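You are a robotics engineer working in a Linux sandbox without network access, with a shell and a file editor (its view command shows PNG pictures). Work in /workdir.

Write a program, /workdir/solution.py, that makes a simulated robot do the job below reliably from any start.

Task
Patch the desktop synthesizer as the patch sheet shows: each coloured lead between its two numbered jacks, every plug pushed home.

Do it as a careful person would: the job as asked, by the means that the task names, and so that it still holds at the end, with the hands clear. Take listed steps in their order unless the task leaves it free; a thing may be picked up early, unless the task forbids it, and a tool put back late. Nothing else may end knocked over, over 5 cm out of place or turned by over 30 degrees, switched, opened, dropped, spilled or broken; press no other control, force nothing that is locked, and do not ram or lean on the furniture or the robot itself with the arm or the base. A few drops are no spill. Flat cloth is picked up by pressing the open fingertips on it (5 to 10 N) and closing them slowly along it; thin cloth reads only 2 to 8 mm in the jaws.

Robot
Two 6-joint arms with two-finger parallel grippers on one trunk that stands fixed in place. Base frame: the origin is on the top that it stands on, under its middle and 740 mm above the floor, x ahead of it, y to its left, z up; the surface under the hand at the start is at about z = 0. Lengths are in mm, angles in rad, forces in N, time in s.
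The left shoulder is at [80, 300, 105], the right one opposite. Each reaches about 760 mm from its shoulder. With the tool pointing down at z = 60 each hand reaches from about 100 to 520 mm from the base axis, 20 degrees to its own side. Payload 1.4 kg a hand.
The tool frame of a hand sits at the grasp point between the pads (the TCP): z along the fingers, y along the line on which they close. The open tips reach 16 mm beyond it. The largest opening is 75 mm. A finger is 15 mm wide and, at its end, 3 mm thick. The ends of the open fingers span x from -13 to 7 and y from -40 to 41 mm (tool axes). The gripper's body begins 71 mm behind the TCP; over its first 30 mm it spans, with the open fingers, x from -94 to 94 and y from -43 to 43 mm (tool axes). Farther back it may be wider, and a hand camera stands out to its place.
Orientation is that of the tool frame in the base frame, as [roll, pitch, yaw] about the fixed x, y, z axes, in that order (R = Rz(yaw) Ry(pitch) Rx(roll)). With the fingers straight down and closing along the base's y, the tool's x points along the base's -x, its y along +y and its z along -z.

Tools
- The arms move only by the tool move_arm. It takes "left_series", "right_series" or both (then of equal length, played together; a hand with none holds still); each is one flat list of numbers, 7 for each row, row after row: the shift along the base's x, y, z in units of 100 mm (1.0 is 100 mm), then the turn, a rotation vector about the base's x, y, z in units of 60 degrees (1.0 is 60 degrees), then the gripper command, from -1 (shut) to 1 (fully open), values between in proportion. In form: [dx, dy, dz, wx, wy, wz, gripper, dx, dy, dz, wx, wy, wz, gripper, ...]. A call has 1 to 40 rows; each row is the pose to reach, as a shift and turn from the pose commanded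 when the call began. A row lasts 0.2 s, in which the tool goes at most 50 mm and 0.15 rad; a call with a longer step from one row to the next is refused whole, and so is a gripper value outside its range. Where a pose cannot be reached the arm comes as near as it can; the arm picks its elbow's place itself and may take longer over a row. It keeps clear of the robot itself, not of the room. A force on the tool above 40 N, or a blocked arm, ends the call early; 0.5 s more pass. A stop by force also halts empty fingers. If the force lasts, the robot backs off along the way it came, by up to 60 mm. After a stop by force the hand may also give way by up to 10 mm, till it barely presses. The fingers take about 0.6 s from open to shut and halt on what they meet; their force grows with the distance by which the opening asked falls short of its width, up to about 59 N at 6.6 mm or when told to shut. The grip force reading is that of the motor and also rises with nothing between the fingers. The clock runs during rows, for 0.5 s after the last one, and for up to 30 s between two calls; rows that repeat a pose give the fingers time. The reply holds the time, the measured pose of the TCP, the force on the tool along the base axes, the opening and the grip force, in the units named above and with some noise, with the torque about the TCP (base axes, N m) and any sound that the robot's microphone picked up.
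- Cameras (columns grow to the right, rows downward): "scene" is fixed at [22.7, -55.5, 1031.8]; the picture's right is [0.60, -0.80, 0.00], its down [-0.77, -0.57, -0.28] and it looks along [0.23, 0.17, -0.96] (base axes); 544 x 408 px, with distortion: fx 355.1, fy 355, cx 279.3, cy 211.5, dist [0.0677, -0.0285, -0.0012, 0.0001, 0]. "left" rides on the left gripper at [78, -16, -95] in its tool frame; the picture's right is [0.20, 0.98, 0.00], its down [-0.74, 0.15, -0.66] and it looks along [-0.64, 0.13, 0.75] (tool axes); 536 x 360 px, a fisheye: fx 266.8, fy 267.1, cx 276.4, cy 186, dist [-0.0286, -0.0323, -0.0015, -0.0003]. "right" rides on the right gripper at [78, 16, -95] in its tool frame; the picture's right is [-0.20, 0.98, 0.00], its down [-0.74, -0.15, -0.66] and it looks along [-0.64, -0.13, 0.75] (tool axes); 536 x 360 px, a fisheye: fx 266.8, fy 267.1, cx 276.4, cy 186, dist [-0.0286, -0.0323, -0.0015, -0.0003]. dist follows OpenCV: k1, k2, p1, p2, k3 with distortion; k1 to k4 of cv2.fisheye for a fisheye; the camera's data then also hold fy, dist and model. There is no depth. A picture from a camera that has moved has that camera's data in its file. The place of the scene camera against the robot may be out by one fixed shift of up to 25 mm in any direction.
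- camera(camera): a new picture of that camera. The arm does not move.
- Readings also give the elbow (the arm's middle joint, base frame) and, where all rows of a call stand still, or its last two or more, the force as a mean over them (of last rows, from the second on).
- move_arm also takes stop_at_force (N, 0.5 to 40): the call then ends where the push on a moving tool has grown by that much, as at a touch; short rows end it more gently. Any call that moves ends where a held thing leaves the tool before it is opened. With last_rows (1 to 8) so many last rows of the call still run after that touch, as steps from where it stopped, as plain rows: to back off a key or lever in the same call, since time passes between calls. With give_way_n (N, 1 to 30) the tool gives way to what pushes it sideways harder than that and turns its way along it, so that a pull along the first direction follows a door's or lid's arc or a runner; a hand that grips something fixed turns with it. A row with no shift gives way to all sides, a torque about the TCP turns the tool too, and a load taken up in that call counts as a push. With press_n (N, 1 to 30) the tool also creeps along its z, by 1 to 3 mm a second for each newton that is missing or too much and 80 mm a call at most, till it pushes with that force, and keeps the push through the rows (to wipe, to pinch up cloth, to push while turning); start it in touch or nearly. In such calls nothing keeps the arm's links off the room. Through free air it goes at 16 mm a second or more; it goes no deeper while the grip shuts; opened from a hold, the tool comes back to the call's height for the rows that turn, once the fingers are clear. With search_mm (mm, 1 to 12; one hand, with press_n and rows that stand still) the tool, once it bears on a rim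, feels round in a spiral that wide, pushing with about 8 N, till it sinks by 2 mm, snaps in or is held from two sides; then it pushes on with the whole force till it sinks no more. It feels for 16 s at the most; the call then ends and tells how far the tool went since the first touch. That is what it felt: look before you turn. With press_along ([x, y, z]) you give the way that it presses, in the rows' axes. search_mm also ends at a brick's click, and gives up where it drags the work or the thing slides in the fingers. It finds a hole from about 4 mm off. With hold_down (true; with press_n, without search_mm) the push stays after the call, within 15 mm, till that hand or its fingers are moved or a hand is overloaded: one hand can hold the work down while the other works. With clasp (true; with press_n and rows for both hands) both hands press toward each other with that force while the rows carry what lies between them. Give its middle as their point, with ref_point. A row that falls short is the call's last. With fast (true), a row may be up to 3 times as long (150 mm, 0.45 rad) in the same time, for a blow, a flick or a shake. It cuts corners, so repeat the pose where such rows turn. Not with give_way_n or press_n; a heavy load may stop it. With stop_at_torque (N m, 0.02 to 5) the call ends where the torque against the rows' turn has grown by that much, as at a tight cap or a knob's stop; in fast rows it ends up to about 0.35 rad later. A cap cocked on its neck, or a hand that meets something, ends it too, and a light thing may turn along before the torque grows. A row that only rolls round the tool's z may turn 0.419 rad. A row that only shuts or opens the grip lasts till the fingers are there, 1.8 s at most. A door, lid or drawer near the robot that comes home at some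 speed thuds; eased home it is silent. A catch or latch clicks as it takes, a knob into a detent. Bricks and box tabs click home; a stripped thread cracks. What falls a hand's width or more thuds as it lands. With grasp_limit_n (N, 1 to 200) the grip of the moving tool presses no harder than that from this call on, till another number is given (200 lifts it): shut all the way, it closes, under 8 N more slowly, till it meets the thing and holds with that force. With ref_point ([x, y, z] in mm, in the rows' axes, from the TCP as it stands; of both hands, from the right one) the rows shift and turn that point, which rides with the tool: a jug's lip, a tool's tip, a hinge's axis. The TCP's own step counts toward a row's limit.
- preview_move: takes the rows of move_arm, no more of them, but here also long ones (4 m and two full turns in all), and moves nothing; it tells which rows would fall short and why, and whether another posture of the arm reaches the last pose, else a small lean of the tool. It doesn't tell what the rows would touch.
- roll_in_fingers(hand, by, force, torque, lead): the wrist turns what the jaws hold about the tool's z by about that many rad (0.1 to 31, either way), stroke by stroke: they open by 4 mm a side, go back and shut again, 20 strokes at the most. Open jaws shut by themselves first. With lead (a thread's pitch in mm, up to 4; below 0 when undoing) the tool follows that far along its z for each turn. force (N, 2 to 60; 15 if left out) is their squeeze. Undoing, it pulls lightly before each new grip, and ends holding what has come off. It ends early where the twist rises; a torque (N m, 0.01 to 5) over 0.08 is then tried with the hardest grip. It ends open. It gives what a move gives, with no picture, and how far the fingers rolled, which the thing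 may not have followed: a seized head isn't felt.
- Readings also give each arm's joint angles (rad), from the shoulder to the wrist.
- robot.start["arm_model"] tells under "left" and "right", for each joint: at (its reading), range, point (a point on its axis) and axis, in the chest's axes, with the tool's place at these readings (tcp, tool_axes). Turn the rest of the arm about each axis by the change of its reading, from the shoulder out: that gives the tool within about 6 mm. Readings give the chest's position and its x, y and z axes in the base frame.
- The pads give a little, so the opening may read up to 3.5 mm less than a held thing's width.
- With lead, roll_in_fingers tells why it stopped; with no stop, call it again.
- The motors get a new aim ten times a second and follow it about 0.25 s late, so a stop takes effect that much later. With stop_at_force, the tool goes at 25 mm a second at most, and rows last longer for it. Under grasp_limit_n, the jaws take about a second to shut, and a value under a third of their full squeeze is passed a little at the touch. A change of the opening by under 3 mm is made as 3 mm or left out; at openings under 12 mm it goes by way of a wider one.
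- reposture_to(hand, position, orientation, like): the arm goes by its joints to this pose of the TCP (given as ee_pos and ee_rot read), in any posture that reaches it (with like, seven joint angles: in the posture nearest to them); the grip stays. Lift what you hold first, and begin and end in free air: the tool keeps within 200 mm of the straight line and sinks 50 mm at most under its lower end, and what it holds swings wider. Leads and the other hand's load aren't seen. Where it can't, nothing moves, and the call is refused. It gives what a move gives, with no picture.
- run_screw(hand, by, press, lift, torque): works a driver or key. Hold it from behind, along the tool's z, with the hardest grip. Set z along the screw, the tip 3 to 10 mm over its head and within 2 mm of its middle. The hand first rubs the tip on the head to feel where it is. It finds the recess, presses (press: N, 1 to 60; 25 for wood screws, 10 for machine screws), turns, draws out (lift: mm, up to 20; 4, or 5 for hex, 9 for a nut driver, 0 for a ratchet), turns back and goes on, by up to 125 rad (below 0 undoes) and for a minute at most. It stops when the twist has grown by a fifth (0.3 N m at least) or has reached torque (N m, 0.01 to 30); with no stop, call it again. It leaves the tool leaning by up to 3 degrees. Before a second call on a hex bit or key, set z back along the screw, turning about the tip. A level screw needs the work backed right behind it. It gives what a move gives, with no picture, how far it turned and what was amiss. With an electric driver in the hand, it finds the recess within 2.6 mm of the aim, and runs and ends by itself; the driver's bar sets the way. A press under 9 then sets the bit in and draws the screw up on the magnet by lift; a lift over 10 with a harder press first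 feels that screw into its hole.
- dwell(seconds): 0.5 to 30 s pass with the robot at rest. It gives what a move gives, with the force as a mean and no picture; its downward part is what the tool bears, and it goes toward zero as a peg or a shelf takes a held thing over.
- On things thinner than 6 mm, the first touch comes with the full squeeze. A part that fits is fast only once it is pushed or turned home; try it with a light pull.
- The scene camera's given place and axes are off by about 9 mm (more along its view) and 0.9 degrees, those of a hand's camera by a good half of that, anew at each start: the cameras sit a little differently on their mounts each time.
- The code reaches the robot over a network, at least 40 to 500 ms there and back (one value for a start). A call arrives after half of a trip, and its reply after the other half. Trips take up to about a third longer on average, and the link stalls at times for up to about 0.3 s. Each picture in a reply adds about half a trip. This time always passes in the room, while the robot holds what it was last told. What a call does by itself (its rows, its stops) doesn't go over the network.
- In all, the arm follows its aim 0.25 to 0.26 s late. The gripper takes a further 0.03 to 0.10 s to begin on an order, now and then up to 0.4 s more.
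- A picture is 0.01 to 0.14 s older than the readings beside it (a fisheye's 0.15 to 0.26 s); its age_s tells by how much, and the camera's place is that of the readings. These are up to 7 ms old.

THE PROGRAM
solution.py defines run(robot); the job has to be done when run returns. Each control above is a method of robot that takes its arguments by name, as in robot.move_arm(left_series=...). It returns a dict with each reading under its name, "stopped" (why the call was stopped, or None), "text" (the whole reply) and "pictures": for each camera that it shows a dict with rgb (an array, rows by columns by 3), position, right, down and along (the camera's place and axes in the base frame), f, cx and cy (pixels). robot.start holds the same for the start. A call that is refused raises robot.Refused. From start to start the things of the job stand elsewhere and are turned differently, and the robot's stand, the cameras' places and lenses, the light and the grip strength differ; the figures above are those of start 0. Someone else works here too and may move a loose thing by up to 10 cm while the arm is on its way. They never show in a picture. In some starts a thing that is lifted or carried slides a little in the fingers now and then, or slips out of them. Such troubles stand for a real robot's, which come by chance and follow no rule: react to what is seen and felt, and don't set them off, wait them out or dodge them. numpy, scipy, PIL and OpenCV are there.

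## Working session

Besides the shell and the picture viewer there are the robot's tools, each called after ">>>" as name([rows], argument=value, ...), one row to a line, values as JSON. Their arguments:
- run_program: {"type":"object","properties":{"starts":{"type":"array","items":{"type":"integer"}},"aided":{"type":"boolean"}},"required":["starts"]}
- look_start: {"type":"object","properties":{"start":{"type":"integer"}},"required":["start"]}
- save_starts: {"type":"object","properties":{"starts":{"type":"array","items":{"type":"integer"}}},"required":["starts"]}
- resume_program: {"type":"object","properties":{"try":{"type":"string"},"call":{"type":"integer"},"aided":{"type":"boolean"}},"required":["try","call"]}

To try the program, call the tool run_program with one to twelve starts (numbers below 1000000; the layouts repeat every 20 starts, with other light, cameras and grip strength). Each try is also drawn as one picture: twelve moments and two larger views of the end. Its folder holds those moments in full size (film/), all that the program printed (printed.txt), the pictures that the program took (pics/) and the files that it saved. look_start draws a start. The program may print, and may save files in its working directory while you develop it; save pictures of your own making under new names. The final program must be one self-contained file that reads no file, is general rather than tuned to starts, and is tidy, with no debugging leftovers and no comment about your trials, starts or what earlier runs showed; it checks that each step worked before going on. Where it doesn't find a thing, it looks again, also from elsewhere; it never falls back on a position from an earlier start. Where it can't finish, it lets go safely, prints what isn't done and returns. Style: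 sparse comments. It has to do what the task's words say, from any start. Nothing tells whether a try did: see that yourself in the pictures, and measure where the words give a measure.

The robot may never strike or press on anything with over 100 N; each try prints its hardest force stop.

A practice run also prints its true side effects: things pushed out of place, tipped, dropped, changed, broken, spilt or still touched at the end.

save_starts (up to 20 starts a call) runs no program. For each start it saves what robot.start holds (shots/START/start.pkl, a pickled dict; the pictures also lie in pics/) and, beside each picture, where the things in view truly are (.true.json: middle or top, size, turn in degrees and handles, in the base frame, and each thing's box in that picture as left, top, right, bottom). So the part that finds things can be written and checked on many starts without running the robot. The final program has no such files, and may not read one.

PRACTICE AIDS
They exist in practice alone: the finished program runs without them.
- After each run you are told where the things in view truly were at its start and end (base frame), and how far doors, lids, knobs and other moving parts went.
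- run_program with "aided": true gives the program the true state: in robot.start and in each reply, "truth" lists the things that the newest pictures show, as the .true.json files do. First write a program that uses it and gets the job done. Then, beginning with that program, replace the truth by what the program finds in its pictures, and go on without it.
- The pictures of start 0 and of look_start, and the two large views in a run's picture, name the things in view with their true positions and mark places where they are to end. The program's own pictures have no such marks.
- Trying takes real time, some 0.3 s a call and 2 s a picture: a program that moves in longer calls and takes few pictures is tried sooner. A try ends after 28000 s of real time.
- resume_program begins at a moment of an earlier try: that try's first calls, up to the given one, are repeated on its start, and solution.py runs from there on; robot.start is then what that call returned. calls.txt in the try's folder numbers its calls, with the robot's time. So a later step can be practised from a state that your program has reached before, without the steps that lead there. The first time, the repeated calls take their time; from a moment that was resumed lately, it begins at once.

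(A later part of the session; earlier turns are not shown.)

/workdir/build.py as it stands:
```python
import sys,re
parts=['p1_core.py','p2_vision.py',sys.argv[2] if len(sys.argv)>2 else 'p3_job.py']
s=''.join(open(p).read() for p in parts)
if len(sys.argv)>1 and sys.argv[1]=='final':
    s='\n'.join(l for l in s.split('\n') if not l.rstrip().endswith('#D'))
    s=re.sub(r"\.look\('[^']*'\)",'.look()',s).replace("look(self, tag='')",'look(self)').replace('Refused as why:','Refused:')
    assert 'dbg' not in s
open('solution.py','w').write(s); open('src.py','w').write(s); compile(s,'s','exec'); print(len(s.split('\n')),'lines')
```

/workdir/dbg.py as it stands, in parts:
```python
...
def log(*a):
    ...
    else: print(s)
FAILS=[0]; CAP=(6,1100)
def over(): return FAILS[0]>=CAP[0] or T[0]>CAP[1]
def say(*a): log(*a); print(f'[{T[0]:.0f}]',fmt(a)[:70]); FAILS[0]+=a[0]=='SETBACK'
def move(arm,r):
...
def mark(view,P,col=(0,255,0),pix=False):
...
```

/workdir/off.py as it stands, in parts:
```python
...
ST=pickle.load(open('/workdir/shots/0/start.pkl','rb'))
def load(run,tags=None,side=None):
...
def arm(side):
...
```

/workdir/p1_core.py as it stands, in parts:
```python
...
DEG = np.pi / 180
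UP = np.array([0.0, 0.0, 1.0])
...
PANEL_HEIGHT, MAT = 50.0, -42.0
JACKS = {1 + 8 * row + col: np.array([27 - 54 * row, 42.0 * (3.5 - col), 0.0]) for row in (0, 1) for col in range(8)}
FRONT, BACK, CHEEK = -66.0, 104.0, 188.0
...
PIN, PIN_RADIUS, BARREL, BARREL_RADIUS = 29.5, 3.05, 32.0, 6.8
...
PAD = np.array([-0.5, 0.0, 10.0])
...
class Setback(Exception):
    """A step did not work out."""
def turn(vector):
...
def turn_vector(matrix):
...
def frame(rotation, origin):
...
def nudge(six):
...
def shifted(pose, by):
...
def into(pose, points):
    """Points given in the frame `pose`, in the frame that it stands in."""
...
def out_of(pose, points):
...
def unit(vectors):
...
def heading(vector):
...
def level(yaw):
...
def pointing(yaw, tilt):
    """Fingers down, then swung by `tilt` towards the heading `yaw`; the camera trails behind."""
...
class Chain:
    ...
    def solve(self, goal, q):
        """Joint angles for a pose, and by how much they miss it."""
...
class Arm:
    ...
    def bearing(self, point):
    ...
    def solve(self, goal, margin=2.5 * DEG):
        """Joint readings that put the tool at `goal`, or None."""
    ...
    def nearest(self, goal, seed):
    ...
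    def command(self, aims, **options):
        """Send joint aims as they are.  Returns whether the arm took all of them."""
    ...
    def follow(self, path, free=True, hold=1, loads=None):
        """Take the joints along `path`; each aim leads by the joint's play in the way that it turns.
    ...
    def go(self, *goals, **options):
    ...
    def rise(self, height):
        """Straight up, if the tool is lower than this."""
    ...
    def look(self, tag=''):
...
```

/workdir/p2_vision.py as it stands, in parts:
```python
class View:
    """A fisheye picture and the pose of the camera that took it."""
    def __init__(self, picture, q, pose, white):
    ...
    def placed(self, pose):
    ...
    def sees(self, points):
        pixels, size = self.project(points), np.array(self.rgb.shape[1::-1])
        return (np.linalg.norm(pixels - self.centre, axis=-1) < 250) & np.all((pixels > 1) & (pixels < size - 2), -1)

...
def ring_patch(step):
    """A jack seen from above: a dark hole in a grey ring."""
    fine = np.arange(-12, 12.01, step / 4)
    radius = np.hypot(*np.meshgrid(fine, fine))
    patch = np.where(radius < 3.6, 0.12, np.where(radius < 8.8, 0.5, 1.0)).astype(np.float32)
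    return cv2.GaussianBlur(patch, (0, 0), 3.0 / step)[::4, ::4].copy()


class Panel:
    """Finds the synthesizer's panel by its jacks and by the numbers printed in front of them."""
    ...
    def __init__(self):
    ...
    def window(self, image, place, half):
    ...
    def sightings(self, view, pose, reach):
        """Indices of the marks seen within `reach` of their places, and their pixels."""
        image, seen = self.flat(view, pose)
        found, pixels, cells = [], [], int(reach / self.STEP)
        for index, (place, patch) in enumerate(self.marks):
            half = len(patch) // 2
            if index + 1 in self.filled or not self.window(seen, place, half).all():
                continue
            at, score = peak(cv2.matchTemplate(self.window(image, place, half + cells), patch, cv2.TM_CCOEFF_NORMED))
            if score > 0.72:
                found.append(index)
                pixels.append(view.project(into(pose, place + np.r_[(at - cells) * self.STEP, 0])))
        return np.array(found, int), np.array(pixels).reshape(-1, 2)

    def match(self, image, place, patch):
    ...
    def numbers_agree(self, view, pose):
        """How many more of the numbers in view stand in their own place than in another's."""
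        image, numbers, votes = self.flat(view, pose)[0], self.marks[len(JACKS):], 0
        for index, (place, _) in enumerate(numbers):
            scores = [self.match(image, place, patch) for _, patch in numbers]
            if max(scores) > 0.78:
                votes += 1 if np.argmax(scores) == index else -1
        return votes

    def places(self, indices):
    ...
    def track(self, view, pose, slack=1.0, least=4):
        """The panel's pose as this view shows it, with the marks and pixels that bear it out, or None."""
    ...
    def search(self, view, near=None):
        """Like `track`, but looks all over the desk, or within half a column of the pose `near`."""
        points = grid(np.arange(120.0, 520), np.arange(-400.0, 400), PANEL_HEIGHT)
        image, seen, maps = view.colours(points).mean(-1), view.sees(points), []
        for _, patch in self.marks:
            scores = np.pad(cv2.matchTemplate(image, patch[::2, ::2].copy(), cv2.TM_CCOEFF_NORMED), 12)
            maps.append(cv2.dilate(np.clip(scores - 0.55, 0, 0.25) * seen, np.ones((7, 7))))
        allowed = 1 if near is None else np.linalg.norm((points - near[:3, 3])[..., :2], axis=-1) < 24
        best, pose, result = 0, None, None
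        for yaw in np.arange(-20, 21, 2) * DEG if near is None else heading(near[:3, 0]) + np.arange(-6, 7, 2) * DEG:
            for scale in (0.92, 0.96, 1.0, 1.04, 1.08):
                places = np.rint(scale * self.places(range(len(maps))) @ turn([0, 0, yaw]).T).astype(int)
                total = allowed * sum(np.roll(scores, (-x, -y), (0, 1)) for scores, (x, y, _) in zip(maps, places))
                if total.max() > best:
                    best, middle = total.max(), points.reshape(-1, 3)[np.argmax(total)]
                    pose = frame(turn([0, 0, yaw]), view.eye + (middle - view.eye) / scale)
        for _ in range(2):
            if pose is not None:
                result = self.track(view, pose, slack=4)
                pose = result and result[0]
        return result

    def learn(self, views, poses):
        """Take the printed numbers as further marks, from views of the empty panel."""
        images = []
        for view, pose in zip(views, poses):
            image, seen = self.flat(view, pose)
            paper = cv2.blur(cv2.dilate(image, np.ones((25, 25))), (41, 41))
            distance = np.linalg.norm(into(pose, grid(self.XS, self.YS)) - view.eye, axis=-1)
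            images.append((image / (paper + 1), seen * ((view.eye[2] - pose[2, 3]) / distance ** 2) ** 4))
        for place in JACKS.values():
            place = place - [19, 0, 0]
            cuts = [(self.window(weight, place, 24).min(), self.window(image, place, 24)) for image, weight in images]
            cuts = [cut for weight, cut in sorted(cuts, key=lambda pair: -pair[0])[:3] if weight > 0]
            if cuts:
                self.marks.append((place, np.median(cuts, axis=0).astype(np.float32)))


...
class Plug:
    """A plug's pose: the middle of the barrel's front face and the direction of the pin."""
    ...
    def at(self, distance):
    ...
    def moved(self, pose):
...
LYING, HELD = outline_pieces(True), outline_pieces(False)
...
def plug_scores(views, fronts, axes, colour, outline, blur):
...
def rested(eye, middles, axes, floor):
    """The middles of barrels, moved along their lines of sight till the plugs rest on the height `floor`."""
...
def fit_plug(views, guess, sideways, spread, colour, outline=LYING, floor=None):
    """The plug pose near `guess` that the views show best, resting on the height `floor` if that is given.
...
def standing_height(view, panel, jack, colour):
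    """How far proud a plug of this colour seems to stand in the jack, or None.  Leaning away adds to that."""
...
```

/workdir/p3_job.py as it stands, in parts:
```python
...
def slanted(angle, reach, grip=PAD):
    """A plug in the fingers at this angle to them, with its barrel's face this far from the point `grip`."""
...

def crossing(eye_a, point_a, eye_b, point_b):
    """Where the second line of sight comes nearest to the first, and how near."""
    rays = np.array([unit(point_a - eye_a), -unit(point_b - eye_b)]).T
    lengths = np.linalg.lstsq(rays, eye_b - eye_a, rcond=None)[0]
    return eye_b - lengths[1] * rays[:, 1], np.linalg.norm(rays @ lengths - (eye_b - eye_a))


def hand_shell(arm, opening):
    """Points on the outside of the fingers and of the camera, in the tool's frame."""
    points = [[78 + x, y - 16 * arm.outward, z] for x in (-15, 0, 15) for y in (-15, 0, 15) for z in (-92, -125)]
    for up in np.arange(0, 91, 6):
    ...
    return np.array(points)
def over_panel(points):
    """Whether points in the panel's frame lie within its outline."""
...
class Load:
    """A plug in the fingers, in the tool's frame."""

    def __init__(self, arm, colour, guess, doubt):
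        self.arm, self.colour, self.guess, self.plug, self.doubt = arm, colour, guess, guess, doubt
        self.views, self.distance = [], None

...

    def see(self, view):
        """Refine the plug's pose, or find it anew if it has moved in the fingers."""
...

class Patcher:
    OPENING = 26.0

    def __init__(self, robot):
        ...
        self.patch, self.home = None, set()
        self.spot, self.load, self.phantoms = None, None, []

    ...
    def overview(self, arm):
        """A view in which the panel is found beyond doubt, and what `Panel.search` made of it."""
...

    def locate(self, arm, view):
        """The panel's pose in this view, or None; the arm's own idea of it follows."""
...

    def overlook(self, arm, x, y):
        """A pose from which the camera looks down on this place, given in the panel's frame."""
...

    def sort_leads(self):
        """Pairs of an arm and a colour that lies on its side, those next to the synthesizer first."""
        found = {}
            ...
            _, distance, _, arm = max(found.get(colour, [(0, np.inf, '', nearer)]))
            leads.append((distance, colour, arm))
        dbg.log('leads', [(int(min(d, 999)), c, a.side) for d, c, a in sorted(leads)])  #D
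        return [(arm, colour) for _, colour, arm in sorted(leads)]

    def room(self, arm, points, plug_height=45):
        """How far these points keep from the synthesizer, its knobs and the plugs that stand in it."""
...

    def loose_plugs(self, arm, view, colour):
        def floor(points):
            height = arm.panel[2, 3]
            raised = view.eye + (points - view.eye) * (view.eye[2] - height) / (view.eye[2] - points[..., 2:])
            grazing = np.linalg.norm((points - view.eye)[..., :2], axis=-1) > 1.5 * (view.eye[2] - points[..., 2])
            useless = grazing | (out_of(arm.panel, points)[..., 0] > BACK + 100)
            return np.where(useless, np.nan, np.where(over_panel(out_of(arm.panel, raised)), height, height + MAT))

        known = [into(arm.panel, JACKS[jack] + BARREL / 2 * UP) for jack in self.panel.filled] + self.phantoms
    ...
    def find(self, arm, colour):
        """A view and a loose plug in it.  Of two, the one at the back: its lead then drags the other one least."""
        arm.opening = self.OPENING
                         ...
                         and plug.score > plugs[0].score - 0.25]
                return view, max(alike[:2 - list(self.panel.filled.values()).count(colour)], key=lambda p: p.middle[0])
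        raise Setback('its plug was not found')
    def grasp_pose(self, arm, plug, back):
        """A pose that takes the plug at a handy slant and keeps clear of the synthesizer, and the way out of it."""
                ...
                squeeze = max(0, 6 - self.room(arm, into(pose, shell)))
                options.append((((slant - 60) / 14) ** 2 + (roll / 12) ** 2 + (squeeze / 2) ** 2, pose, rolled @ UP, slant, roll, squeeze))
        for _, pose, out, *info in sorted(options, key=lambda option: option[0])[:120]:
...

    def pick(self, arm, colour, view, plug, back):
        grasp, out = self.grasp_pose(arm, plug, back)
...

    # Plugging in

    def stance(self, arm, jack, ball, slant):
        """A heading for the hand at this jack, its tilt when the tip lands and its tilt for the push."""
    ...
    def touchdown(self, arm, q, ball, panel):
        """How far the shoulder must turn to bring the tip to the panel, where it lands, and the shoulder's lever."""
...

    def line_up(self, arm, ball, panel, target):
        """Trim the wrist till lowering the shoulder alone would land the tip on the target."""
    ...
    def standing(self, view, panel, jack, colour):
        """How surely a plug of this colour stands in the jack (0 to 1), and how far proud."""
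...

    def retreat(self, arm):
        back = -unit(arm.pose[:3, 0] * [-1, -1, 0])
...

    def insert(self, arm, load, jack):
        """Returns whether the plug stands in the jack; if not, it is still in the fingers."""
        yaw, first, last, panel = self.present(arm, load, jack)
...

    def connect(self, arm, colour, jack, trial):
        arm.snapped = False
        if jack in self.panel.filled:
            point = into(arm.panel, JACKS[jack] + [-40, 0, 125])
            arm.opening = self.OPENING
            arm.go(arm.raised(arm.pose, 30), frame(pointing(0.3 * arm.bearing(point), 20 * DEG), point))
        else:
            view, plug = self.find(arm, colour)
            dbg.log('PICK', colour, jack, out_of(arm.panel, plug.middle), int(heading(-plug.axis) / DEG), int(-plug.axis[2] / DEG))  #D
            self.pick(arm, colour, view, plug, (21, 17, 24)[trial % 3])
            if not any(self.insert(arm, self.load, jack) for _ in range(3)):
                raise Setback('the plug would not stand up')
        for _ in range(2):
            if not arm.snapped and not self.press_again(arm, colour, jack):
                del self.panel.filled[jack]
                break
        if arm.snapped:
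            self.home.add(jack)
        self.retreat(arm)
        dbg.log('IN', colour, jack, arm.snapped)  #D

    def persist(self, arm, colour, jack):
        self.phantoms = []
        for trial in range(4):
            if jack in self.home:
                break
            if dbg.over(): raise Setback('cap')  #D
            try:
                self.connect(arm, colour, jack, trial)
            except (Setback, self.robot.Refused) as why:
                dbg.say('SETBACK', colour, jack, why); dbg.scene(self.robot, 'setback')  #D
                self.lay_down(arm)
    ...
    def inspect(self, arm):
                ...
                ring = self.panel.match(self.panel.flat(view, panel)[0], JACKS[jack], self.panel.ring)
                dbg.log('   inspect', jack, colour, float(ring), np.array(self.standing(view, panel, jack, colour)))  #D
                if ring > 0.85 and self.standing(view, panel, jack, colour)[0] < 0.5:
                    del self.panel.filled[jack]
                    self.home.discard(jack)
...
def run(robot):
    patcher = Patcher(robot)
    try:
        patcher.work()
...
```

View /workdir/v/a.png

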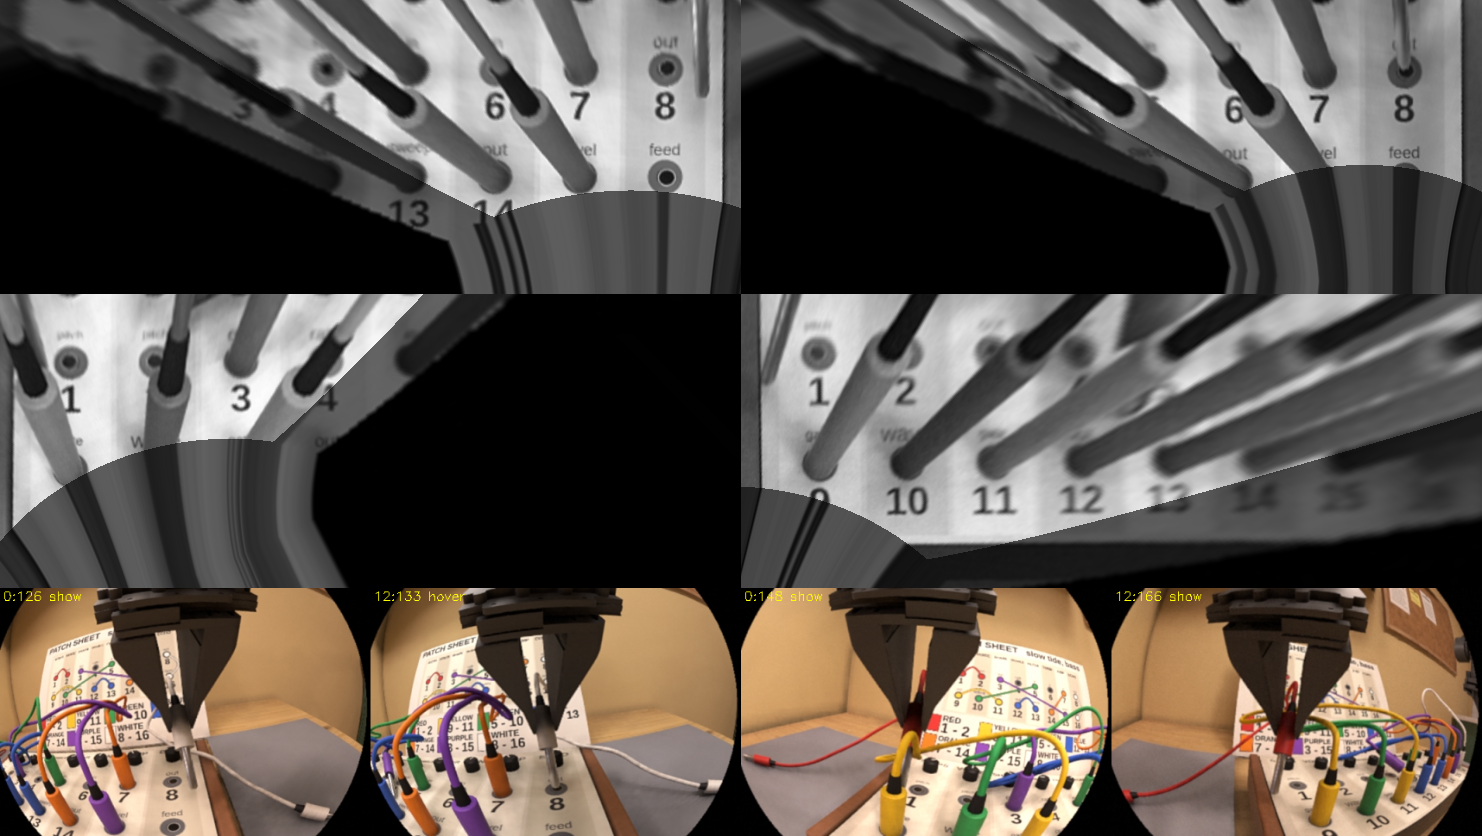

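```bash
cd /workdir && python - <<'E'
s=open('p2_vision.py').read()
s=s.replace("(np.linalg.norm(pixels - self.centre, axis=-1) < 250)","(np.linalg.norm(pixels - self.centre, axis=-1) < 256)")
s=s.replace("fine = np.arange(-12, 12.01, step / 4)","fine = np.arange(-11, 11.01, step / 4)")
s=s.replace("if index + 1 in self.filled or not self.window(seen, place, half).all():","if index + 1 in self.filled or not self.window(seen, place, half - 3).all():")
s=s.replace('''        image, numbers, votes = self.flat(view, pose)[0], self.marks[len(JACKS):], 0
        for index, (place, _) in enumerate(numbers):
            scores = [self.match(image, place, patch) for _, patch in numbers]
            if max(scores) > 0.78:
                votes += 1 if np.argmax(scores) == index else -1
        return votes
''','''        (image, seen), numbers, votes = self.flat(view, pose), self.marks[len(JACKS):], 0
        for index, (place, _) in enumerate(numbers):
            scores = [self.match(image, place, patch) for _, patch in numbers]
            if max(scores) > 0.78 and self.window(seen, place, 16).all():
                votes += int(np.argmax(scores) == index) - int(max(scores) > max(scores[index] + 0.1, 0.85))
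        return votes
''')
s=s.replace("cv2.TM_CCOEFF_NORMED), 12)\n            maps","cv2.TM_CCOEFF_NORMED), len(patch) // 4)\n            maps")
s=s.replace("cuts = [(self.window(weight, place, 24).min(), self.window(image, place, 24)) for image, weight in images]","cuts = [(self.window(weight, place, 20).min(), self.window(image, place, 20)) for image, weight in images]")
open('p2_vision.py','w').write(s)

s=open('p3_job.py').read()
a=s.index("    def see(self, view):"); b=s.index("class Patcher:")
s=s[:a]+'''    def touched(self, distance):
        """Take the tip's distance from the camera, as a touch has told it."""
        self.distance = distance
        axis = unit(self.ball - self.grip)
        self.guess = self.plug = Plug(self.ball - (PIN - PIN_RADIUS) * axis, axis)
        dbg.log('   touched slant', float(self.slant / DEG), 'reach', float(self.reach))  #D

    def see(self, view):
        """Refine the plug's pose, or find it anew if it has moved in the fingers.  Returns how well it shows."""
        if not 10 < self.arm.width < 16:
            raise Setback('the plug slipped out')
        view, across = view.placed(self.arm.mount), np.array([0, 1.0, 0])
        self.views = self.views[-2:] + [view]
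        self.plug = fit_plug(self.views, self.guess, across, np.array([3, 1, 1.2, 1.2, 1.2]), self.colour, HELD)
        trust = plug_scores([view], self.plug.front[None], self.plug.axis[None], self.colour, HELD, 1.5)[1][0]
        if trust < 0.75:
            guesses = [self.plug] + [slanted(angle * DEG, 19) for angle in (20, 50, 80, 110)]
            fits = [fit_plug([view], guess, across, np.array([5, 1.2, 3, 9, 2]), self.colour, HELD) for guess in guesses]
            best = max(fits, key=lambda plug: plug.score + 0.08 * (plug is fits[0]))
            dbg.log('   moved?', float(trust), [round(float(plug.score), 2) for plug in fits])  #D
            if best.score > max(trust + 0.2, 0.7):
                self.guess, self.plug, self.views, self.distance, trust = best, best, [view], None, best.score
        dbg.log('   held', 'slant', float(self.slant / DEG), 'side', float(self.plug.axis[1] / DEG), 'reach', float(self.reach), 'grip', self.grip, 'trust', float(trust))  #D
        return trust


'''+s[b:]
s=s.replace('''    def __init__(self, arm, colour, guess, doubt):
        self.arm, self.colour, self.guess, self.plug, self.doubt = arm, colour, guess, guess, doubt
''','''    def __init__(self, arm, colour, guess):
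        self.arm, self.colour, self.guess, self.plug = arm, colour, guess, guess
''')
a=s.index("    def locate(self, arm, view):"); b=s.index("    def overlook(")
s=s[:a]+'''    def locate(self, arm, view, least=4):
        """The panel's pose in this view, or None; the arm's own idea of it follows."""
        result = self.panel.track(view, arm.panel, least=least)
        if result:
            self.adopt(arm, result)
        return result and result[0]

    def adopt(self, arm, result):
        pose, middle = result[0], self.panel.places(result[1]).mean(0)
        arm.panel = placed(turn([0, 0, heading(pose[:3, 0])]), middle, into(pose, middle))

    def relocate(self, arm):
        arm.rise(170)
        self.adopt(arm, self.overview(arm)[1])

    def sight(self, arm, panel, tag):
        """A new view from close to the last one, and the panel's pose as far as this view corrects it."""
        view = arm.look(tag)
        result = self.panel.track(view, panel, slack=0.6, least=1)
        return view, result[0] if result else panel

'''+s[b:]
a=s.index("    def sort_leads("); b=s.index("    def room(")
t=s[a:b].replace('"""Pairs of an arm and a colour that lies on its side, those next to the synthesizer first."""','''"""Pairs of an arm and a colour that lies on its side.

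        Leads for the back row come first, since the cords of front plugs arch over it; then those that lie nearest.
        """''')
t=t.replace("leads.append((distance, colour, arm))","leads.append((-sum(JACKS[jack][0] > 0 for jack in jacks), distance + dbg.delay(colour), colour, arm))")
t=t.replace("[(int(min(d, 999)), c, a.side) for d, c, a in sorted(leads)]","[(int(min(d, 999)), c, a.side) for _, d, c, a in sorted(leads)]").replace("for _, colour, arm in sorted(leads)]","for *_, colour, arm in sorted(leads)]")
s=s[:a]+t+s[b:]
s=s.replace('''        def floor(points):
            height = arm.panel[2, 3]
            raised = view.eye + (points - view.eye) * (view.eye[2] - height) / (view.eye[2] - points[..., 2:])
            grazing = np.linalg.norm((points - view.eye)[..., :2], axis=-1) > 1.5 * (view.eye[2] - points[..., 2])
            useless = grazing | (out_of(arm.panel, points)[..., 0] > BACK + 100)
            return np.where(useless, np.nan, np.where(over_panel(out_of(arm.panel, raised)), height, height + MAT))
''','''        def floor(points):
            raised = view.eye + (points - view.eye) * (view.eye[2] - PANEL_HEIGHT - 7) / (view.eye[2] - points[..., 2:])
            grazing = np.linalg.norm((points - view.eye)[..., :2], axis=-1) > 1.5 * (view.eye[2] - points[..., 2])
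            useless = grazing | (out_of(arm.panel, points)[..., 0] > BACK + 100)
            return np.where(useless, np.nan, np.where(over_panel(out_of(arm.panel, raised)), PANEL_HEIGHT, self.ground(arm, points)))
''')
s=s.replace('''    def loose_plugs(''','''    def ground(self, arm, points):
        """Height of the mats beside the synthesizer, or of the desk before it."""
        return np.where(np.abs(out_of(arm.panel, points)[..., 1]) > CHEEK, PANEL_HEIGHT + MAT, 0)

    def loose_plugs(''')
s=s.replace("options.append((((slant - 60) / 14) ** 2 + (roll / 12) ** 2 + (squeeze / 2) ** 2, pose, rolled @ UP, slant, roll, squeeze))",
"cost = ((slant - 60) / 14) ** 2 + (max(0, slant - 74) / 6) ** 2 + (roll / 13) ** 2 + (squeeze / 2) ** 2\n                options.append((cost, pose, rolled @ UP, slant, roll, squeeze))")
a=s.index("    def pick(self"); b=s.index("    # Plugging in")
s=s[:a]+'''    def pick(self, arm, colour, plug, back):
        grasp, out = self.grasp_pose(arm, plug, back)
        arm.go(shifted(grasp, 38 * out))
        view = arm.look('near')
        on_panel = over_panel(out_of(arm.panel, plug.middle)) and plug.middle[2] > PANEL_HEIGHT
        floor = PANEL_HEIGHT if on_panel else self.ground(arm, plug.middle)
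        seen = fit_plug([view], plug, np.cross(UP, plug.axis), np.array([4, 4, 5, 5, 5]), colour, floor=floor)
        if seen.score < 0.75:
            others = [other for other in self.loose_plugs(arm, view, colour) if np.linalg.norm(other.middle - plug.middle) < 45]
            seen = max([seen] + others, key=lambda other: other.score)
        dbg.log('   near', seen.middle, int(heading(-seen.axis) / DEG), int(-seen.axis[2] / DEG), float(seen.score))  #D
        if seen.score < 0.55:
            self.phantoms.append(plug.middle)
            raise Setback('its plug is not where it seemed')
        flat = seen.axis[2] > -0.13
        axis = unit(seen.axis * [1, 1, 0 if flat else 1])
        plug = Plug(rested(view.eye, seen.middle[None], axis[None], floor)[0] + BARREL / 2 * axis, axis)
        self.spot = plug
        self.locate(arm, view)
        grasp, out = self.grasp_pose(arm, plug, back)
        arm.go(shifted(grasp, 18 * out), straight=True, pace=15)
        arm.move(shifted(grasp, (-9 if flat else -5) * out), straight=True, pace=8, free=False)
        dbg.log('   down', flat, arm.pose[:3, 3] - grasp[:3, 3])  #D
        arm.grip(0, rows=4, grasp_limit_n=200)
        dbg.log('   shut', arm.pose[:3, 3] - grasp[:3, 3], arm.width)  #D
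        if not 10 < arm.width < 15.5:
            raise Setback('the grasp missed')
        held = plug.moved(np.linalg.inv(arm.pose))
        grip = PAD - UP * (0 if flat else np.clip(PAD[2] - held.at(-back)[2], 0, 8))
        self.load = Load(arm, colour, slanted(np.arctan2(held.axis[0], held.axis[2]), (held.front - grip) @ held.axis, grip))
        arm.go(arm.raised(shifted(arm.pose, 15 * out), 25), straight=True, pace=25, free=False)
        if self.load.see(arm.look('held')) < 0.4:
            raise Setback('the fingers hold something else')

    def lay_down(self, arm):
        """Put a held plug back beside the synthesizer, and lift the open hand clear."""
        load, self.load = self.load, None
        if load is not None and 10 < arm.width < 16:
            x, y, _ = out_of(arm.panel, self.spot.middle)
            if abs(y) < CHEEK + 25:
                x, y = -60, arm.outward * (CHEEK + 80)
            point = into(arm.panel, [x, np.sign(y) * max(abs(y), CHEEK + 65), MAT + BARREL_RADIUS + 4])
            yaw = np.clip(heading(-self.spot.axis) * arm.outward, -45 * DEG, 0) * arm.outward
            rest = placed(pointing(yaw, -8 * DEG), PAD, point)
            if arm.solve(rest) is not None:
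                above = shifted(rest, 50 * UP - 25 * level(yaw))
                arm.rise(170)
                arm.move(arm.raised(above, 70), above, pace=25)
                arm.grip(0, rows=1, grasp_limit_n=5)
                arm.move(rest, straight=True, pace=12, free=False)
        arm.grip(self.OPENING, grasp_limit_n=200)
        arm.rise(150)

'''+s[b:]
a=s.index("    def line_up(self"); b=s.index("    def retreat(self")
s=s[:a]+'''    def lower(self, arm, ball, panel, beyond):
        """Lower the shoulder as far as would take the tip `beyond` the panel.  Returns its turn for one millimetre."""
        drop, _, lever = self.touchdown(arm, arm.q, ball, panel)
        shoulder = np.eye(6)[1] / lever
        arm.follow(list(arm.q + np.outer(np.linspace(0.3, 1, 4) * (drop * lever + beyond), shoulder)), free=False)
        return shoulder

    def line_up(self, arm, ball, panel, target):
        """Trim the wrist till lowering the shoulder alone would land the tip on the target."""
        trims = np.eye(6)[3:5] * 0.01
        for _ in range(7):
            landing = self.touchdown(arm, arm.q, ball, panel)[1]
            miss = (target - landing)[:2]
            if np.linalg.norm(miss) < 0.6:
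                break
            effects = np.array([(self.touchdown(arm, arm.q + trim, ball, panel)[1] - landing)[:2] for trim in trims])
            goal = arm.q + np.clip(np.linalg.solve(effects.T, miss), -10, 10) @ trims
            arm.follow([goal], hold=0, free=False)
            short = (goal - arm.q)[3:5]
            arm.strain[3:5] = np.clip(arm.strain[3:5] + 0.6 * short, -4 * DEG, 4 * DEG)
        dbg.log('   miss', miss, _, np.degrees(arm.strain[3:5]))  #D

    def present(self, arm, load, jack):
        """Carry the plug to the jack and look at it against the blank panel beside it.  Returns the panel's pose."""
        for _ in range(3):
            slant = load.slant
            if not 10 * DEG < slant < 95 * DEG or load.reach < 8 or load.grip[2] > 15:
                break
            yaw, tilt, _ = self.stance(arm, jack, load.ball, slant)
            rotation, shell = pointing(yaw, tilt), np.vstack([hand_shell(arm, 14), load.plug.at(np.arange(-45, 30, 7))])
            sight, inward = unit(rotation @ (arm.mount[:3, 3] - load.ball)), -np.sign(JACKS[jack][1])
            poses = [placed(rotation, load.ball, into(arm.panel, JACKS[jack] + [0, side * 19, 0]) + 16 * sight / sight[2])
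                     for side in (inward, -inward)]
            show = max(poses, key=lambda pose: min(self.room(arm, into(shifted(pose, -14 * UP), shell), 70), 8))
            if over_panel(out_of(arm.panel, arm.pose[:3, 3])) and np.linalg.norm(arm.pose[:3, 3] - show[:3, 3]) < 70:
                arm.go(arm.raised(show, 15), show, straight=True, pace=20)
            else:
                lift = 95 if self.home else 70
                arm.go(arm.raised(arm.pose, max(lift + 55 - arm.pose[2, 3], 10)), arm.raised(show, lift), show)
            view = arm.look('show')
            load.see(view)
            panel = self.locate(arm, view, least=2)
            if panel is None:
                self.relocate(arm)
            elif abs(load.slant - slant) < 12 * DEG:
                return panel
        raise Setback('the plug could not be brought to the jack')

    def gauge(self, arm, load, panel):
        """Touch the panel with the tip to learn just where in the hand it is.  Returns the panel's pose."""
        for beyond in (13, 22, 31):
            self.lower(arm, load.ball, panel, beyond)
            if out_of(panel, into(arm.pose, load.ball))[2] > PIN_RADIUS + 5 - beyond:
                break
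        view, panel = self.sight(arm, panel, 'gauge')
        eye, ball = out_of(panel, [view.eye, into(arm.pose, load.ball)])
        dbg.log('   gauge', ball, beyond); dbg.mark(view, [into(arm.pose, load.ball)], (255, 0, 0))  #D
        load.touched((eye[2] - 2.6) / unit(eye - ball)[2])
        if load.slant > 84 * DEG:
            raise Setback('the plug sits too crosswise in the fingers')
        return panel

    def land(self, arm, load, jack, yaw, tilt, panel):
        """Set the pin's end into the jack's mouth.  Returns the panel's pose."""
        ahead, aside = level(yaw), level(yaw + 90 * DEG)
        target = 0.5 * ahead @ panel[:3, :3]
        for trial in range(5):
            hover = placed(pointing(yaw, tilt), load.ball, into(panel, JACKS[jack] + 10 * UP))
            height = out_of(panel, into(arm.pose, load.ball))[2]
            arm.go(shifted(arm.pose, (14 - height) * UP), shifted(hover, 5 * UP), hover, straight=True, pace=12, free=False)
            view, panel = self.sight(arm, panel, 'hover')
            load.see(view)
            self.line_up(arm, load.ball, panel, JACKS[jack] + target)
            shoulder = self.lower(arm, load.ball, panel, 8)
            dbg.log('   touch', out_of(panel, into(arm.pose, load.ball)) - JACKS[jack], arm.force)  #D
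            # Rubbing to and fro drops the tip from the rim into the mouth.
            rubs = [(0, 0)] + [(2.3, 0)] * 2 + [(-2.3, 0)] * 2 + [(2.3, 1)] * 2 + [(-2.3, 1.5)] * 2 + [(0, 2), (0, 2.5)]
            ball = into(arm.pose, load.ball)
            arm.follow([arm.q + 1.5 * shoulder] * len(rubs), free=False,
                       loads=[(ball, side * aside - back * ahead - 3.5 * UP) for side, back in rubs])
            view, panel = self.sight(arm, panel, 'land')
            eye, ball = out_of(panel, [view.eye, into(arm.pose, load.ball)]) - JACKS[jack]
            sight = unit(ball - eye)
            miss = np.linalg.norm(np.cross(eye + 1.3 * UP, sight))
            dbg.log('landed', load.colour, jack, ball, 'across', eye - (eye @ sight) * sight, float(miss)); dbg.mark(view, [into(panel, JACKS[jack]), into(arm.pose, load.ball)], (255, 0, 0))  #D
            if miss < 1.8 + 0.1 * trial and ball[2] < 1.0 + 0.4 * trial:
                return panel
            distance = (eye[2] - 2.6) / -sight[2]
            if np.linalg.norm((eye + distance * sight)[:2]) > 4.5 and (miss > 3 or ball[2] > 1):
                load.touched(distance)
            target = np.clip(target - 0.5 * ball * [1, 1, 0], -4, 4)
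        raise Setback("the pin did not find the jack's mouth")

    def swing_upright(self, arm, grip, jack, goal, lead, panel):
        """With the tip in the jack's mouth, let the plug turn in a light grip while the hand turns to `goal`."""
        hole, normal, start = into(panel, JACKS[jack]), panel[:3, 2], arm.pose
        lever = into(start, grip) - hole
        arm.grip(0, rows=1, grasp_limit_n=self.LIGHT_GRIP)
        path, loads = [arm.q], []
        for part in np.linspace(0.1, 1, 10):
            way = unit((1 - part) * unit(lever) + part * normal)
            point = hole + np.linalg.norm(lever) * way
            rotation = turn(part * turn_vector(goal @ start[:3, :3].T)) @ start[:3, :3]
            path.append(arm.nearest(placed(rotation, grip, point), path[-1]))
            loads.append((point, lead - np.interp(part, [0.4, 1], [5.5, dbg.PRESS]) * way))
            arm.strain *= 0.9
        arm.follow(path[1:], free=False, loads=loads)

    def sink(self, arm, grip, colour, jack, goal, lead, panel):
        """Steer the lightly held plug upright till it drops into the jack.

        Returns how proud it stands (None if it has come out) and the panel's pose.
        """
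        aside, ahead = goal[:, 1], np.cross(goal[:, 1], UP)
        for step in range(7):
            view, panel = self.sight(arm, panel, 'arc')
            proud = standing_height(view, panel, jack, colour)
            hole, normal = into(panel, JACKS[jack]), panel[:3, 2]
            height = (into(arm.pose, grip) - hole) @ normal
            astray = into(arm.pose, grip) - hole - height * normal
            dbg.log('   arc', np.array([astray @ ahead, astray @ aside, height]), 'proud', proud, 'lead', float(lead @ ahead))  #D
            if proud is None or arm.width < 10 or astray @ ahead < -14 or proud < height - 42:
                return None, panel
            if proud < 22.7 or step == 6:
                break
            lean = 1.6 * (proud - 23.5) if astray @ ahead > -6 else astray @ ahead + 2
            lead = lead - 0.11 * lean * ahead - 0.15 * (astray @ aside) * aside
            lead = lead * min(1, 2.8 / np.linalg.norm(lead))
            drop, press = (4, 4) if proud < 27 else (1, 3)
            point = hole + (height - drop) * normal
            arm.follow([arm.nearest(placed(goal, grip, point), arm.q)] * 3, free=False,
                       loads=[(point, lead + shake * aside - press * normal) for shake in (1, -1, 0)])
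        return proud, panel

    def push(self, arm, grip, jack, panel):
        """Grip firmly and push down the jack's axis, harder and harder, till the plug snaps home."""
        hole, normal = into(panel, JACKS[jack]), panel[:3, 2]
        arm.grip(0, rows=1, grasp_limit_n=30)
        rotation = arm.pose[:3, :3]
        for force in (7, 13, 18, 23, 28):
            if arm.snapped or arm.width < 10:
                break
            height = (into(arm.pose, grip) - hole) @ normal
            point = hole + max(height - 7, 8) * normal
            q = arm.nearest(placed(rotation, grip, point), arm.q)
            if not arm.follow([q] * 3, free=False, hold=0, loads=[(point, (less - force) * normal) for less in (3, 0, 0)]):
                break
            dbg.log('   push', force, into(arm.pose, grip) - hole, arm.force)  #D
        arm.command([arm.q + arm.sag] * 2)

    def drive_home(self, arm, grip, colour, jack, goal, lead, panel):
        """Bring a lightly held plug from the jack's mouth home.  Returns how proud it stands, or None."""
        arm.snapped = False
        for _ in range(3):
            proud, panel = self.sink(arm, grip, colour, jack, goal, lead, panel)
            if proud is None or proud < 3:
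                return proud
            self.push(arm, grip, jack, panel)
            if arm.snapped:
                return 0
            arm.grip(0, rows=1, grasp_limit_n=self.LIGHT_GRIP)
        return proud

    def insert(self, arm, load, jack):
        """Returns how proud the plug stands in the jack, or None."""
        panel = self.gauge(arm, load, self.present(arm, load, jack))
        yaw, first, last = self.stance(arm, jack, load.ball, load.slant)
        panel = self.land(arm, load, jack, yaw, first, panel)
        goal, lead = turn(np.cross(UP, panel[:3, 2])) @ pointing(yaw, last), -dbg.LEAD * level(yaw)
        self.swing_upright(arm, load.grip, jack, goal, lead, panel)
        return self.drive_home(arm, load.grip, load.colour, jack, goal, lead, panel)

    def press_again(self, arm, colour, jack):
        """Take a standing plug afresh near its top and push it.  Returns how proud it stands, or None."""
        yaw, _, tilt = self.stance(arm, jack, slanted(15 * DEG, 20).at(PIN), 15 * DEG)
        goal = pointing(yaw, tilt)
        above = placed(goal, PAD, into(arm.panel, JACKS[jack] + 62 * UP) - 22 * level(yaw))
        arm.go(arm.raised(shifted(above, -25 * level(yaw)), 30), above, pace=20)
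        view = arm.look('proud')
        panel = self.locate(arm, view, least=2)
        if panel is None:
            raise Setback('the panel is not where it was')
        proud = standing_height(view, panel, jack, colour)
        if proud is None or proud < 3:
            return proud
        barrel = JACKS[jack] + (min(proud, 23) + 22) * UP
        arm.go(placed(goal, PAD, into(panel, barrel) + 1.6 * max(proud - 23, 0) * level(yaw)), straight=True, pace=12)
        arm.grip(0, rows=4, grasp_limit_n=self.LIGHT_GRIP)
        if 10 < arm.width < 16:
            self.load = Load(arm, colour, slanted(tilt, 22))
        return self.drive_home(arm, PAD, colour, jack, goal, -0.3 * level(yaw), panel)

'''+s[b:]
a=s.index("    def insert(self, arm, load, jack):\n        \"\"\"Returns whether the plug stands"); b=s.index("    def persist(")
s=s[:a]+'''    def connect(self, arm, colour, jack, trial):
        arm.opening = self.OPENING
        if jack in self.panel.filled:
            point = into(arm.panel, JACKS[jack] * [0, 1, 0] + [-67, 0, 125])
            arm.go(arm.raised(arm.pose, 20), frame(pointing(0.3 * arm.bearing(point), 20 * DEG), point))
            proud = self.press_again(arm, colour, jack)
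        else:
            plug = self.find(arm, colour)
            dbg.log('PICK', colour, jack, out_of(arm.panel, plug.middle), int(heading(-plug.axis) / DEG), int(-plug.axis[2] / DEG))  #D
            self.pick(arm, colour, plug, (20, 17, 23)[trial % 3])
            proud = self.insert(arm, self.load, jack)
        if arm.width > 10 and self.load and (proud is None or proud > 15):
            self.panel.filled.pop(jack, None)
            arm.grip(0, rows=1, grasp_limit_n=200)
            arm.move(shifted(arm.pose, 40 * UP), straight=True, pace=12, free=False)
            raise Setback('the plug would not go in')
        # A plug that the fingers slid off may well stand in the jack; the next try will look.
        if proud is None and jack in self.panel.filled:
            del self.panel.filled[jack]
        else:
            self.panel.filled[jack] = colour
        if proud is not None and proud < 3:
            self.home.add(jack)
        self.load = None
        arm.grip(self.OPENING, grasp_limit_n=200)
        arm.look('let')  #D
        self.retreat(arm)
        dbg.log('IN', colour, jack, jack in self.home)  #D

'''+s[b:]
s=s.replace("return view, max(alike","return max(alike").replace('"""A view and a loose plug in it.  Of two,','"""A loose plug.  Of two,')
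s=s.replace("    OPENING = 26.0\n","    OPENING, LIGHT_GRIP = 26.0, 2.5\n")
s=s.replace('''        for trial in range(4):
            if jack in self.home:''','''        for trial in range(5):
            if jack in self.home:''')
s=s.replace('''                dbg.log('   inspect', jack, colour, float(ring), np.array(self.standing(view, panel, jack, colour)))  #D
                if ring > 0.85 and self.standing(view, panel, jack, colour)[0] < 0.5:
''','''                dbg.log('   inspect', jack, colour, float(ring), standing_height(view, panel, jack, colour))  #D
                if ring > 0.85 and standing_height(view, panel, jack, colour) is None:
''')
a=s.index("def crossing("); b=s.index("def hand_shell(")
s=s[:a]+s[b:]
open('p3_job.py','w').write(s)
s=open('dbg.py').read()
s=s.replace("FAILS=[0]; CAP=(6,1100)","""FAILS=[0]; CAP=(6,1150)
import re
START=int(m[1]) if (m:=re.search(r'start(\\d+)',os.getcwd())) else None
PRESS,LEAD=3.2,1.0
def delay(colour): return 100*(colour=='green' and VARIANT)
VARIANT=0""")
open('dbg.py','w').write(s)
E
python build.py dev; cat runs/018_start0/calls.txt | head -3; head -c 600 runs/018_start0/printed.txt; cat /tmp/p1.py | head -30; ls -la runs/018_start0/d | head -3
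```

```text
1424 lines
1 0.8 s reposture_to
2 3.0 s move_arm
3 3.8 s reposture_to
[578] SETBACK white 8 the panel is not where it was
[612] SETBACK white 8 the panel is not where it was
[646] SETBACK white 8 the panel is not where it was
[681] SETBACK white 8 the panel is not where it was
[763] SETBACK red 1 the panel is not where it was
[799] SETBACK red 1 the panel is not where it was
Not done: cap
Not done: the red lead is not home in jack 1
Not done: the red lead is not home in jack 2
Not done: the white lead is not home in jack 8
import sys; sys.path.insert(0,'/workdir')
from off import *
import time
np.set_printoptions(precision=1,suppress=True,linewidth=200)
class R:
    start=ST; Refused=KeyError
    def camera(camera): return ST
dbg.log=lambda *a: print('     ',*a) if a[0].strip() in('grasp','stance') else None
P=Patcher(R)
for a in P.arms: a.look()
for sx,sy in [(270,0),(270,100),(270,-100),(320,100),(320,-50)]:
    print('synth',sx,sy)
    for a in P.arms: a.panel=frame(np.eye(3),[sx,sy,50])
    P.panel.filled={}
    for side,x,y,z,hd,dip in [(0,26,225,-35,0,0),(0,-56,240,-26,-60,17),(1,-55,-217,-27,0,17),(0,-40,200,-40,0,0),(0,26,399,-35,0,0),(1,26,-401,-35,0,0),(1,-12,-282,-35,30,0)]:
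        a=P.arms[side]; ax=-level(hd*DEG)*np.cos(dip*DEG)-UP*np.sin(dip*DEG)
        t=time.time()
        try: print((side,x,y,hd,dip),end=''); P.grasp_pose(a,Plug(into(a.panel,[x,y,z])+16*ax,ax),21)
        except Setback as e: print('   ',e)
    if sy==100 or sy==-100:
      for side,j in [(0,12),(0,13),(1,7),(1,14),(0,10),(0,5),(1,15),(1,3),(0,9),(0,11),(1,8),(1,16),(0,1),(0,2)]:
        t=time.time(); print(j,end=''); P.stance(P.arms[side],j,slanted(65*DEG,21).at(26.5),65*DEG); P.panel.filled[j]='x'
    print(time.time()-t)
run='014_start0'; PP=panel_of(run)
V=load(run,['seek','show'])
for v in V[-12:]:
    t=time.time(); r=PP.track(v,v.d['panel']); r2=PP.track(v,v.d['panel']@nudge(np.r_[0,42,0,0,0,0])); s=PP.search(v)
    print(v.d['tag'],r and (len(r[1]),PP.numbers_agree(v,r[0])),r2 and len(r2[1]),s and (s[0][:3,3]-v.d['panel'][:3,3],PP.numbers_agree(v,s[0])),round(time.time()-t,1))
total 90192
drwxr-xr-x 2 agent agent   4096 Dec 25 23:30 .
drwxr-xr-x 5 agent agent   4096 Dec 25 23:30 ..
```

```bash
cd /workdir && python - <<'E'
s=open('p3_job.py').read()
s=s.replace("self.spot, self.load, self.phantoms = None, None, []","self.load, self.spots, self.phantoms = None, {}, []")
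s=s.replace("        self.spot = plug\n","        self.spots[colour] = plug\n")
s=s.replace("            x, y, _ = out_of(arm.panel, self.spot.middle)\n","            spot = self.spots[load.colour]\n            x, y, _ = out_of(arm.panel, spot.middle)\n").replace("heading(-self.spot.axis)","heading(-spot.axis)")
s=s.replace("proud < height - 42","proud < height - 29")
s=s.replace('''            if proud is None or proud < 3:
                return proud
            self.push(arm, grip, jack, panel)
            if arm.snapped:
                return 0
            arm.grip(0, rows=1, grasp_limit_n=self.LIGHT_GRIP)
        return proud
''','''            if proud is None:
                return None
            self.push(arm, grip, jack, panel)
            if arm.snapped:
                return 0
            arm.grip(0, rows=1, grasp_limit_n=self.LIGHT_GRIP)
        return max(proud, 3)
''')
s=s.replace("            arm.strain *= 0.9\n        arm.follow(path[1:]","        arm.strain /= 2\n        arm.follow(path[1:]")
s=s.replace("for beyond in (13, 22, 31):","for beyond in (13, 22):")
s=s.replace('''            except (Setback, self.robot.Refused) as why:
                dbg.say('SETBACK', colour, jack, why);''','''            except Exception as why:
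                dbg.trace(why, Setback); dbg.say('SETBACK', colour, jack, why);''')
s=s.replace('''    patcher = Patcher(robot)
''','''    dbg.begin(robot)  #D
    patcher = Patcher(robot)
''')
open('p3_job.py','w').write(s)
s=open('dbg.py').read()
s=s.replace('''import re
START=int(m[1]) if (m:=re.search(r'start(\\d+)',os.getcwd())) else None
''','')
s+='''
def begin(robot):
    global VARIANT
    VARIANT=int(robot.start['pictures']['left']['rgb'][::7,::7].sum())%2; log('variant',VARIANT)
def trace(e,S):
    import traceback
    if not isinstance(e,S): log('TRACE',traceback.format_exc())
'''
open('dbg.py','w').write(s)
E
python build.py dev; cat > /tmp/d11.py <<'E'
import sys; sys.path.insert(0,'/workdir')
from off import *
import time
np.set_printoptions(precision=0,suppress=True,linewidth=200)
class R:
    start=ST; Refused=KeyError
    def camera(camera): return ST
P=Patcher(R); a=P.arms[0]
N=pickle.load(open('/tmp/nears.pkl','rb')); out=[]; t=time.time()
for r in N[::2]:
    d=pickle.load(open(f"/workdir/runs/018_start{r['st']}/d/{r['seek']:03d}.pkl",'rb')); v=View(d['pic'],d['q'],d['pose'],d['white']); a.panel=d['panel']
    pl=P.loose_plugs(a,v,r['col']); 
    if not pl: out.append(f"{r['st']}:{r['seek']} NONE"); continue
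    p=min(pl,key=lambda p:np.linalg.norm(p.middle-r['mid']))
    out.append(f"{r['col'][0]}{r['jack']} n{len(pl)} {p.middle-r['mid']} h{heading(-p.axis)/DEG-r['hd']:.0f} d{-p.axis[2]/DEG:.0f}/{90-r['true'][2] if r['true'] else '?'} {p.score:.2f}")
print('; '.join(out), (time.time()-t)/len(out))
for st in (3,10):
    run=f'018_start{st}'; PP=Panel(); V=load(run,['cal','find'],'left'); T=[(v,PP.search(v)) for v in V]; print([r and len(r[1]) for v,r in T]); PP.learn(*zip(*[(v,r[0]) for v,r in T if r]))
    print([(lambda r:r and (len(r[1]),PP.numbers_agree(v,r[0])))(PP.search(v)) for v in load(run,['cal','find'],'right')[:4]])
    print([(lambda r,r2:(r and len(r[1]),r2 and len(r2[1])))(PP.track(v,v.d['panel'],least=2),PP.track(v,v.d['panel']@nudge(np.r_[0,42,0,0,0,0]),least=2)) for v in load(run,['show','seek'])[:24]])
E
python /tmp/d11.py
```

```text
1426 lines
b12 n2 [2. 1. 0.] h-0 d-0/0 0.98; o7 n2 [1. 1. 1.] h1 d-1/0 0.93; g10 n2 [ 1.  0. -1.] h0 d3/0 1.00; p15 n2 [ 2.  0. -0.] h-0 d1/? 0.93; y9 n2 [ 4. -1.  2.] h-0 d1/0 0.90; w8 n2 [6. 1. 1.] h1 d4/? 0.97; w8 n2 [ 4. -1.  3.] h-1 d8/? 1.00; w16 n2 [ 2. -2.  0.] h-2 d5/? 1.00; r1 n2 [-0. -1. -1.] h4 d2/8 1.00; o14 n1 [ 0. -0. -2.] h-2 d1/13 1.00; o14 n2 [ 10.  -0. -13.] h-3 d18/40 0.72; g5 n1 [ 2. -1. -2.] h-0 d7/2 1.00; g5 n1 [ 1. -1. -1.] h-0 d-1/0 1.00; o14 n1 [-5. -3. 10.] h-2 d26/11 1.00; o14 n1 [-8.  4.  3.] h-8 d35/35 0.85; g5 n2 [5. 1. 0.] h10 d9/8 0.99; g5 n2 [-2.  0.  4.] h0 d5/0 1.00; p3 n1 [1. 2. 0.] h-1 d-2/0 0.94; b13 n1 [-8.  3.  4.] h4 d10/15 0.90; o14 n1 [-0. -2.  3.] h11 d1/13 1.00; g5 n1 [-1.  1. -0.] h-1 d1/3 0.93; g5 n2 [ 2.  1. -2.] h-3 d-1/3 0.96; p3 n2 [-1. -1.  6.] h4 d10/? 0.93; o14 n1 [ 2. -2. -2.] h0 d2/13 0.94; g5 n1 [ 1.  0. -2.] h2 d4/8 0.99; g5 n1 [-4. -1. 14.] h3 d25/0 1.00; p3 n2 [ 4.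  0. -5.] h-5 d-5/? 0.94; o14 n1 [-1. -0. -2.] h4 d2/14 0.92; g5 n1 [-1.  0.  5.] h1 d6/0 0.99; g5 n1 [-3. -0. -1.] h1 d-0/0 1.00; p3 n1 [2. 2. 3.] h-1 d0/? 0.96; o14 n2 [ 0. -3. -2.] h-2 d11/17 0.82; p3 n2 [-3. -8.  8.] h-2 d7/? 0.98; w8 n2 [4. 1. 0.] h3 d5/? 0.94; b13 n2 [ 0.  1. -1.] h2 d8/17 0.90; g5 n1 [0. 1. 1.] h3 d-0/5 0.91; y11 n1 [ 0. -0. -2.] h-1 d3/0 0.90; w8 n2 [-0. -2.  2.] h-2 d3/? 0.84; w8 n3 [ 4. -3. -2.] h-2 d6/? 1.00 0.6265578147692558
[16, 14, 12, 11, 16, 8, 12]
[(32, 14), (29, 14), (23, 8), (22, 9)]
[(14, None), (30, None), (14, None), (25, None), (14, None), (10, None), (13, None), (27, None), (23, None), (22, None), (13, None), (2, None), (30, None), (3, None), (22, None), (13, None), (21, None), (14, None), (21, None), (13, None), (13, None), (12, None), (2, None), (20, None)]
[16, 14, 12, 12, 16, 8, 15, 11]
[(32, 12), (29, 10), (22, 6), (23, 6)]
[(11, None), (31, None), (11, None), (21, None), (13, None), (10, 6), (13, None), (23, None), (11, None), (19, None), (9, None), (10, None), (7, None), (7, None), (7, None), (12, None), (19, None), (10, None), (10, None), (6, None), (6, None), (17, None), (6, None), (6, None)]
```

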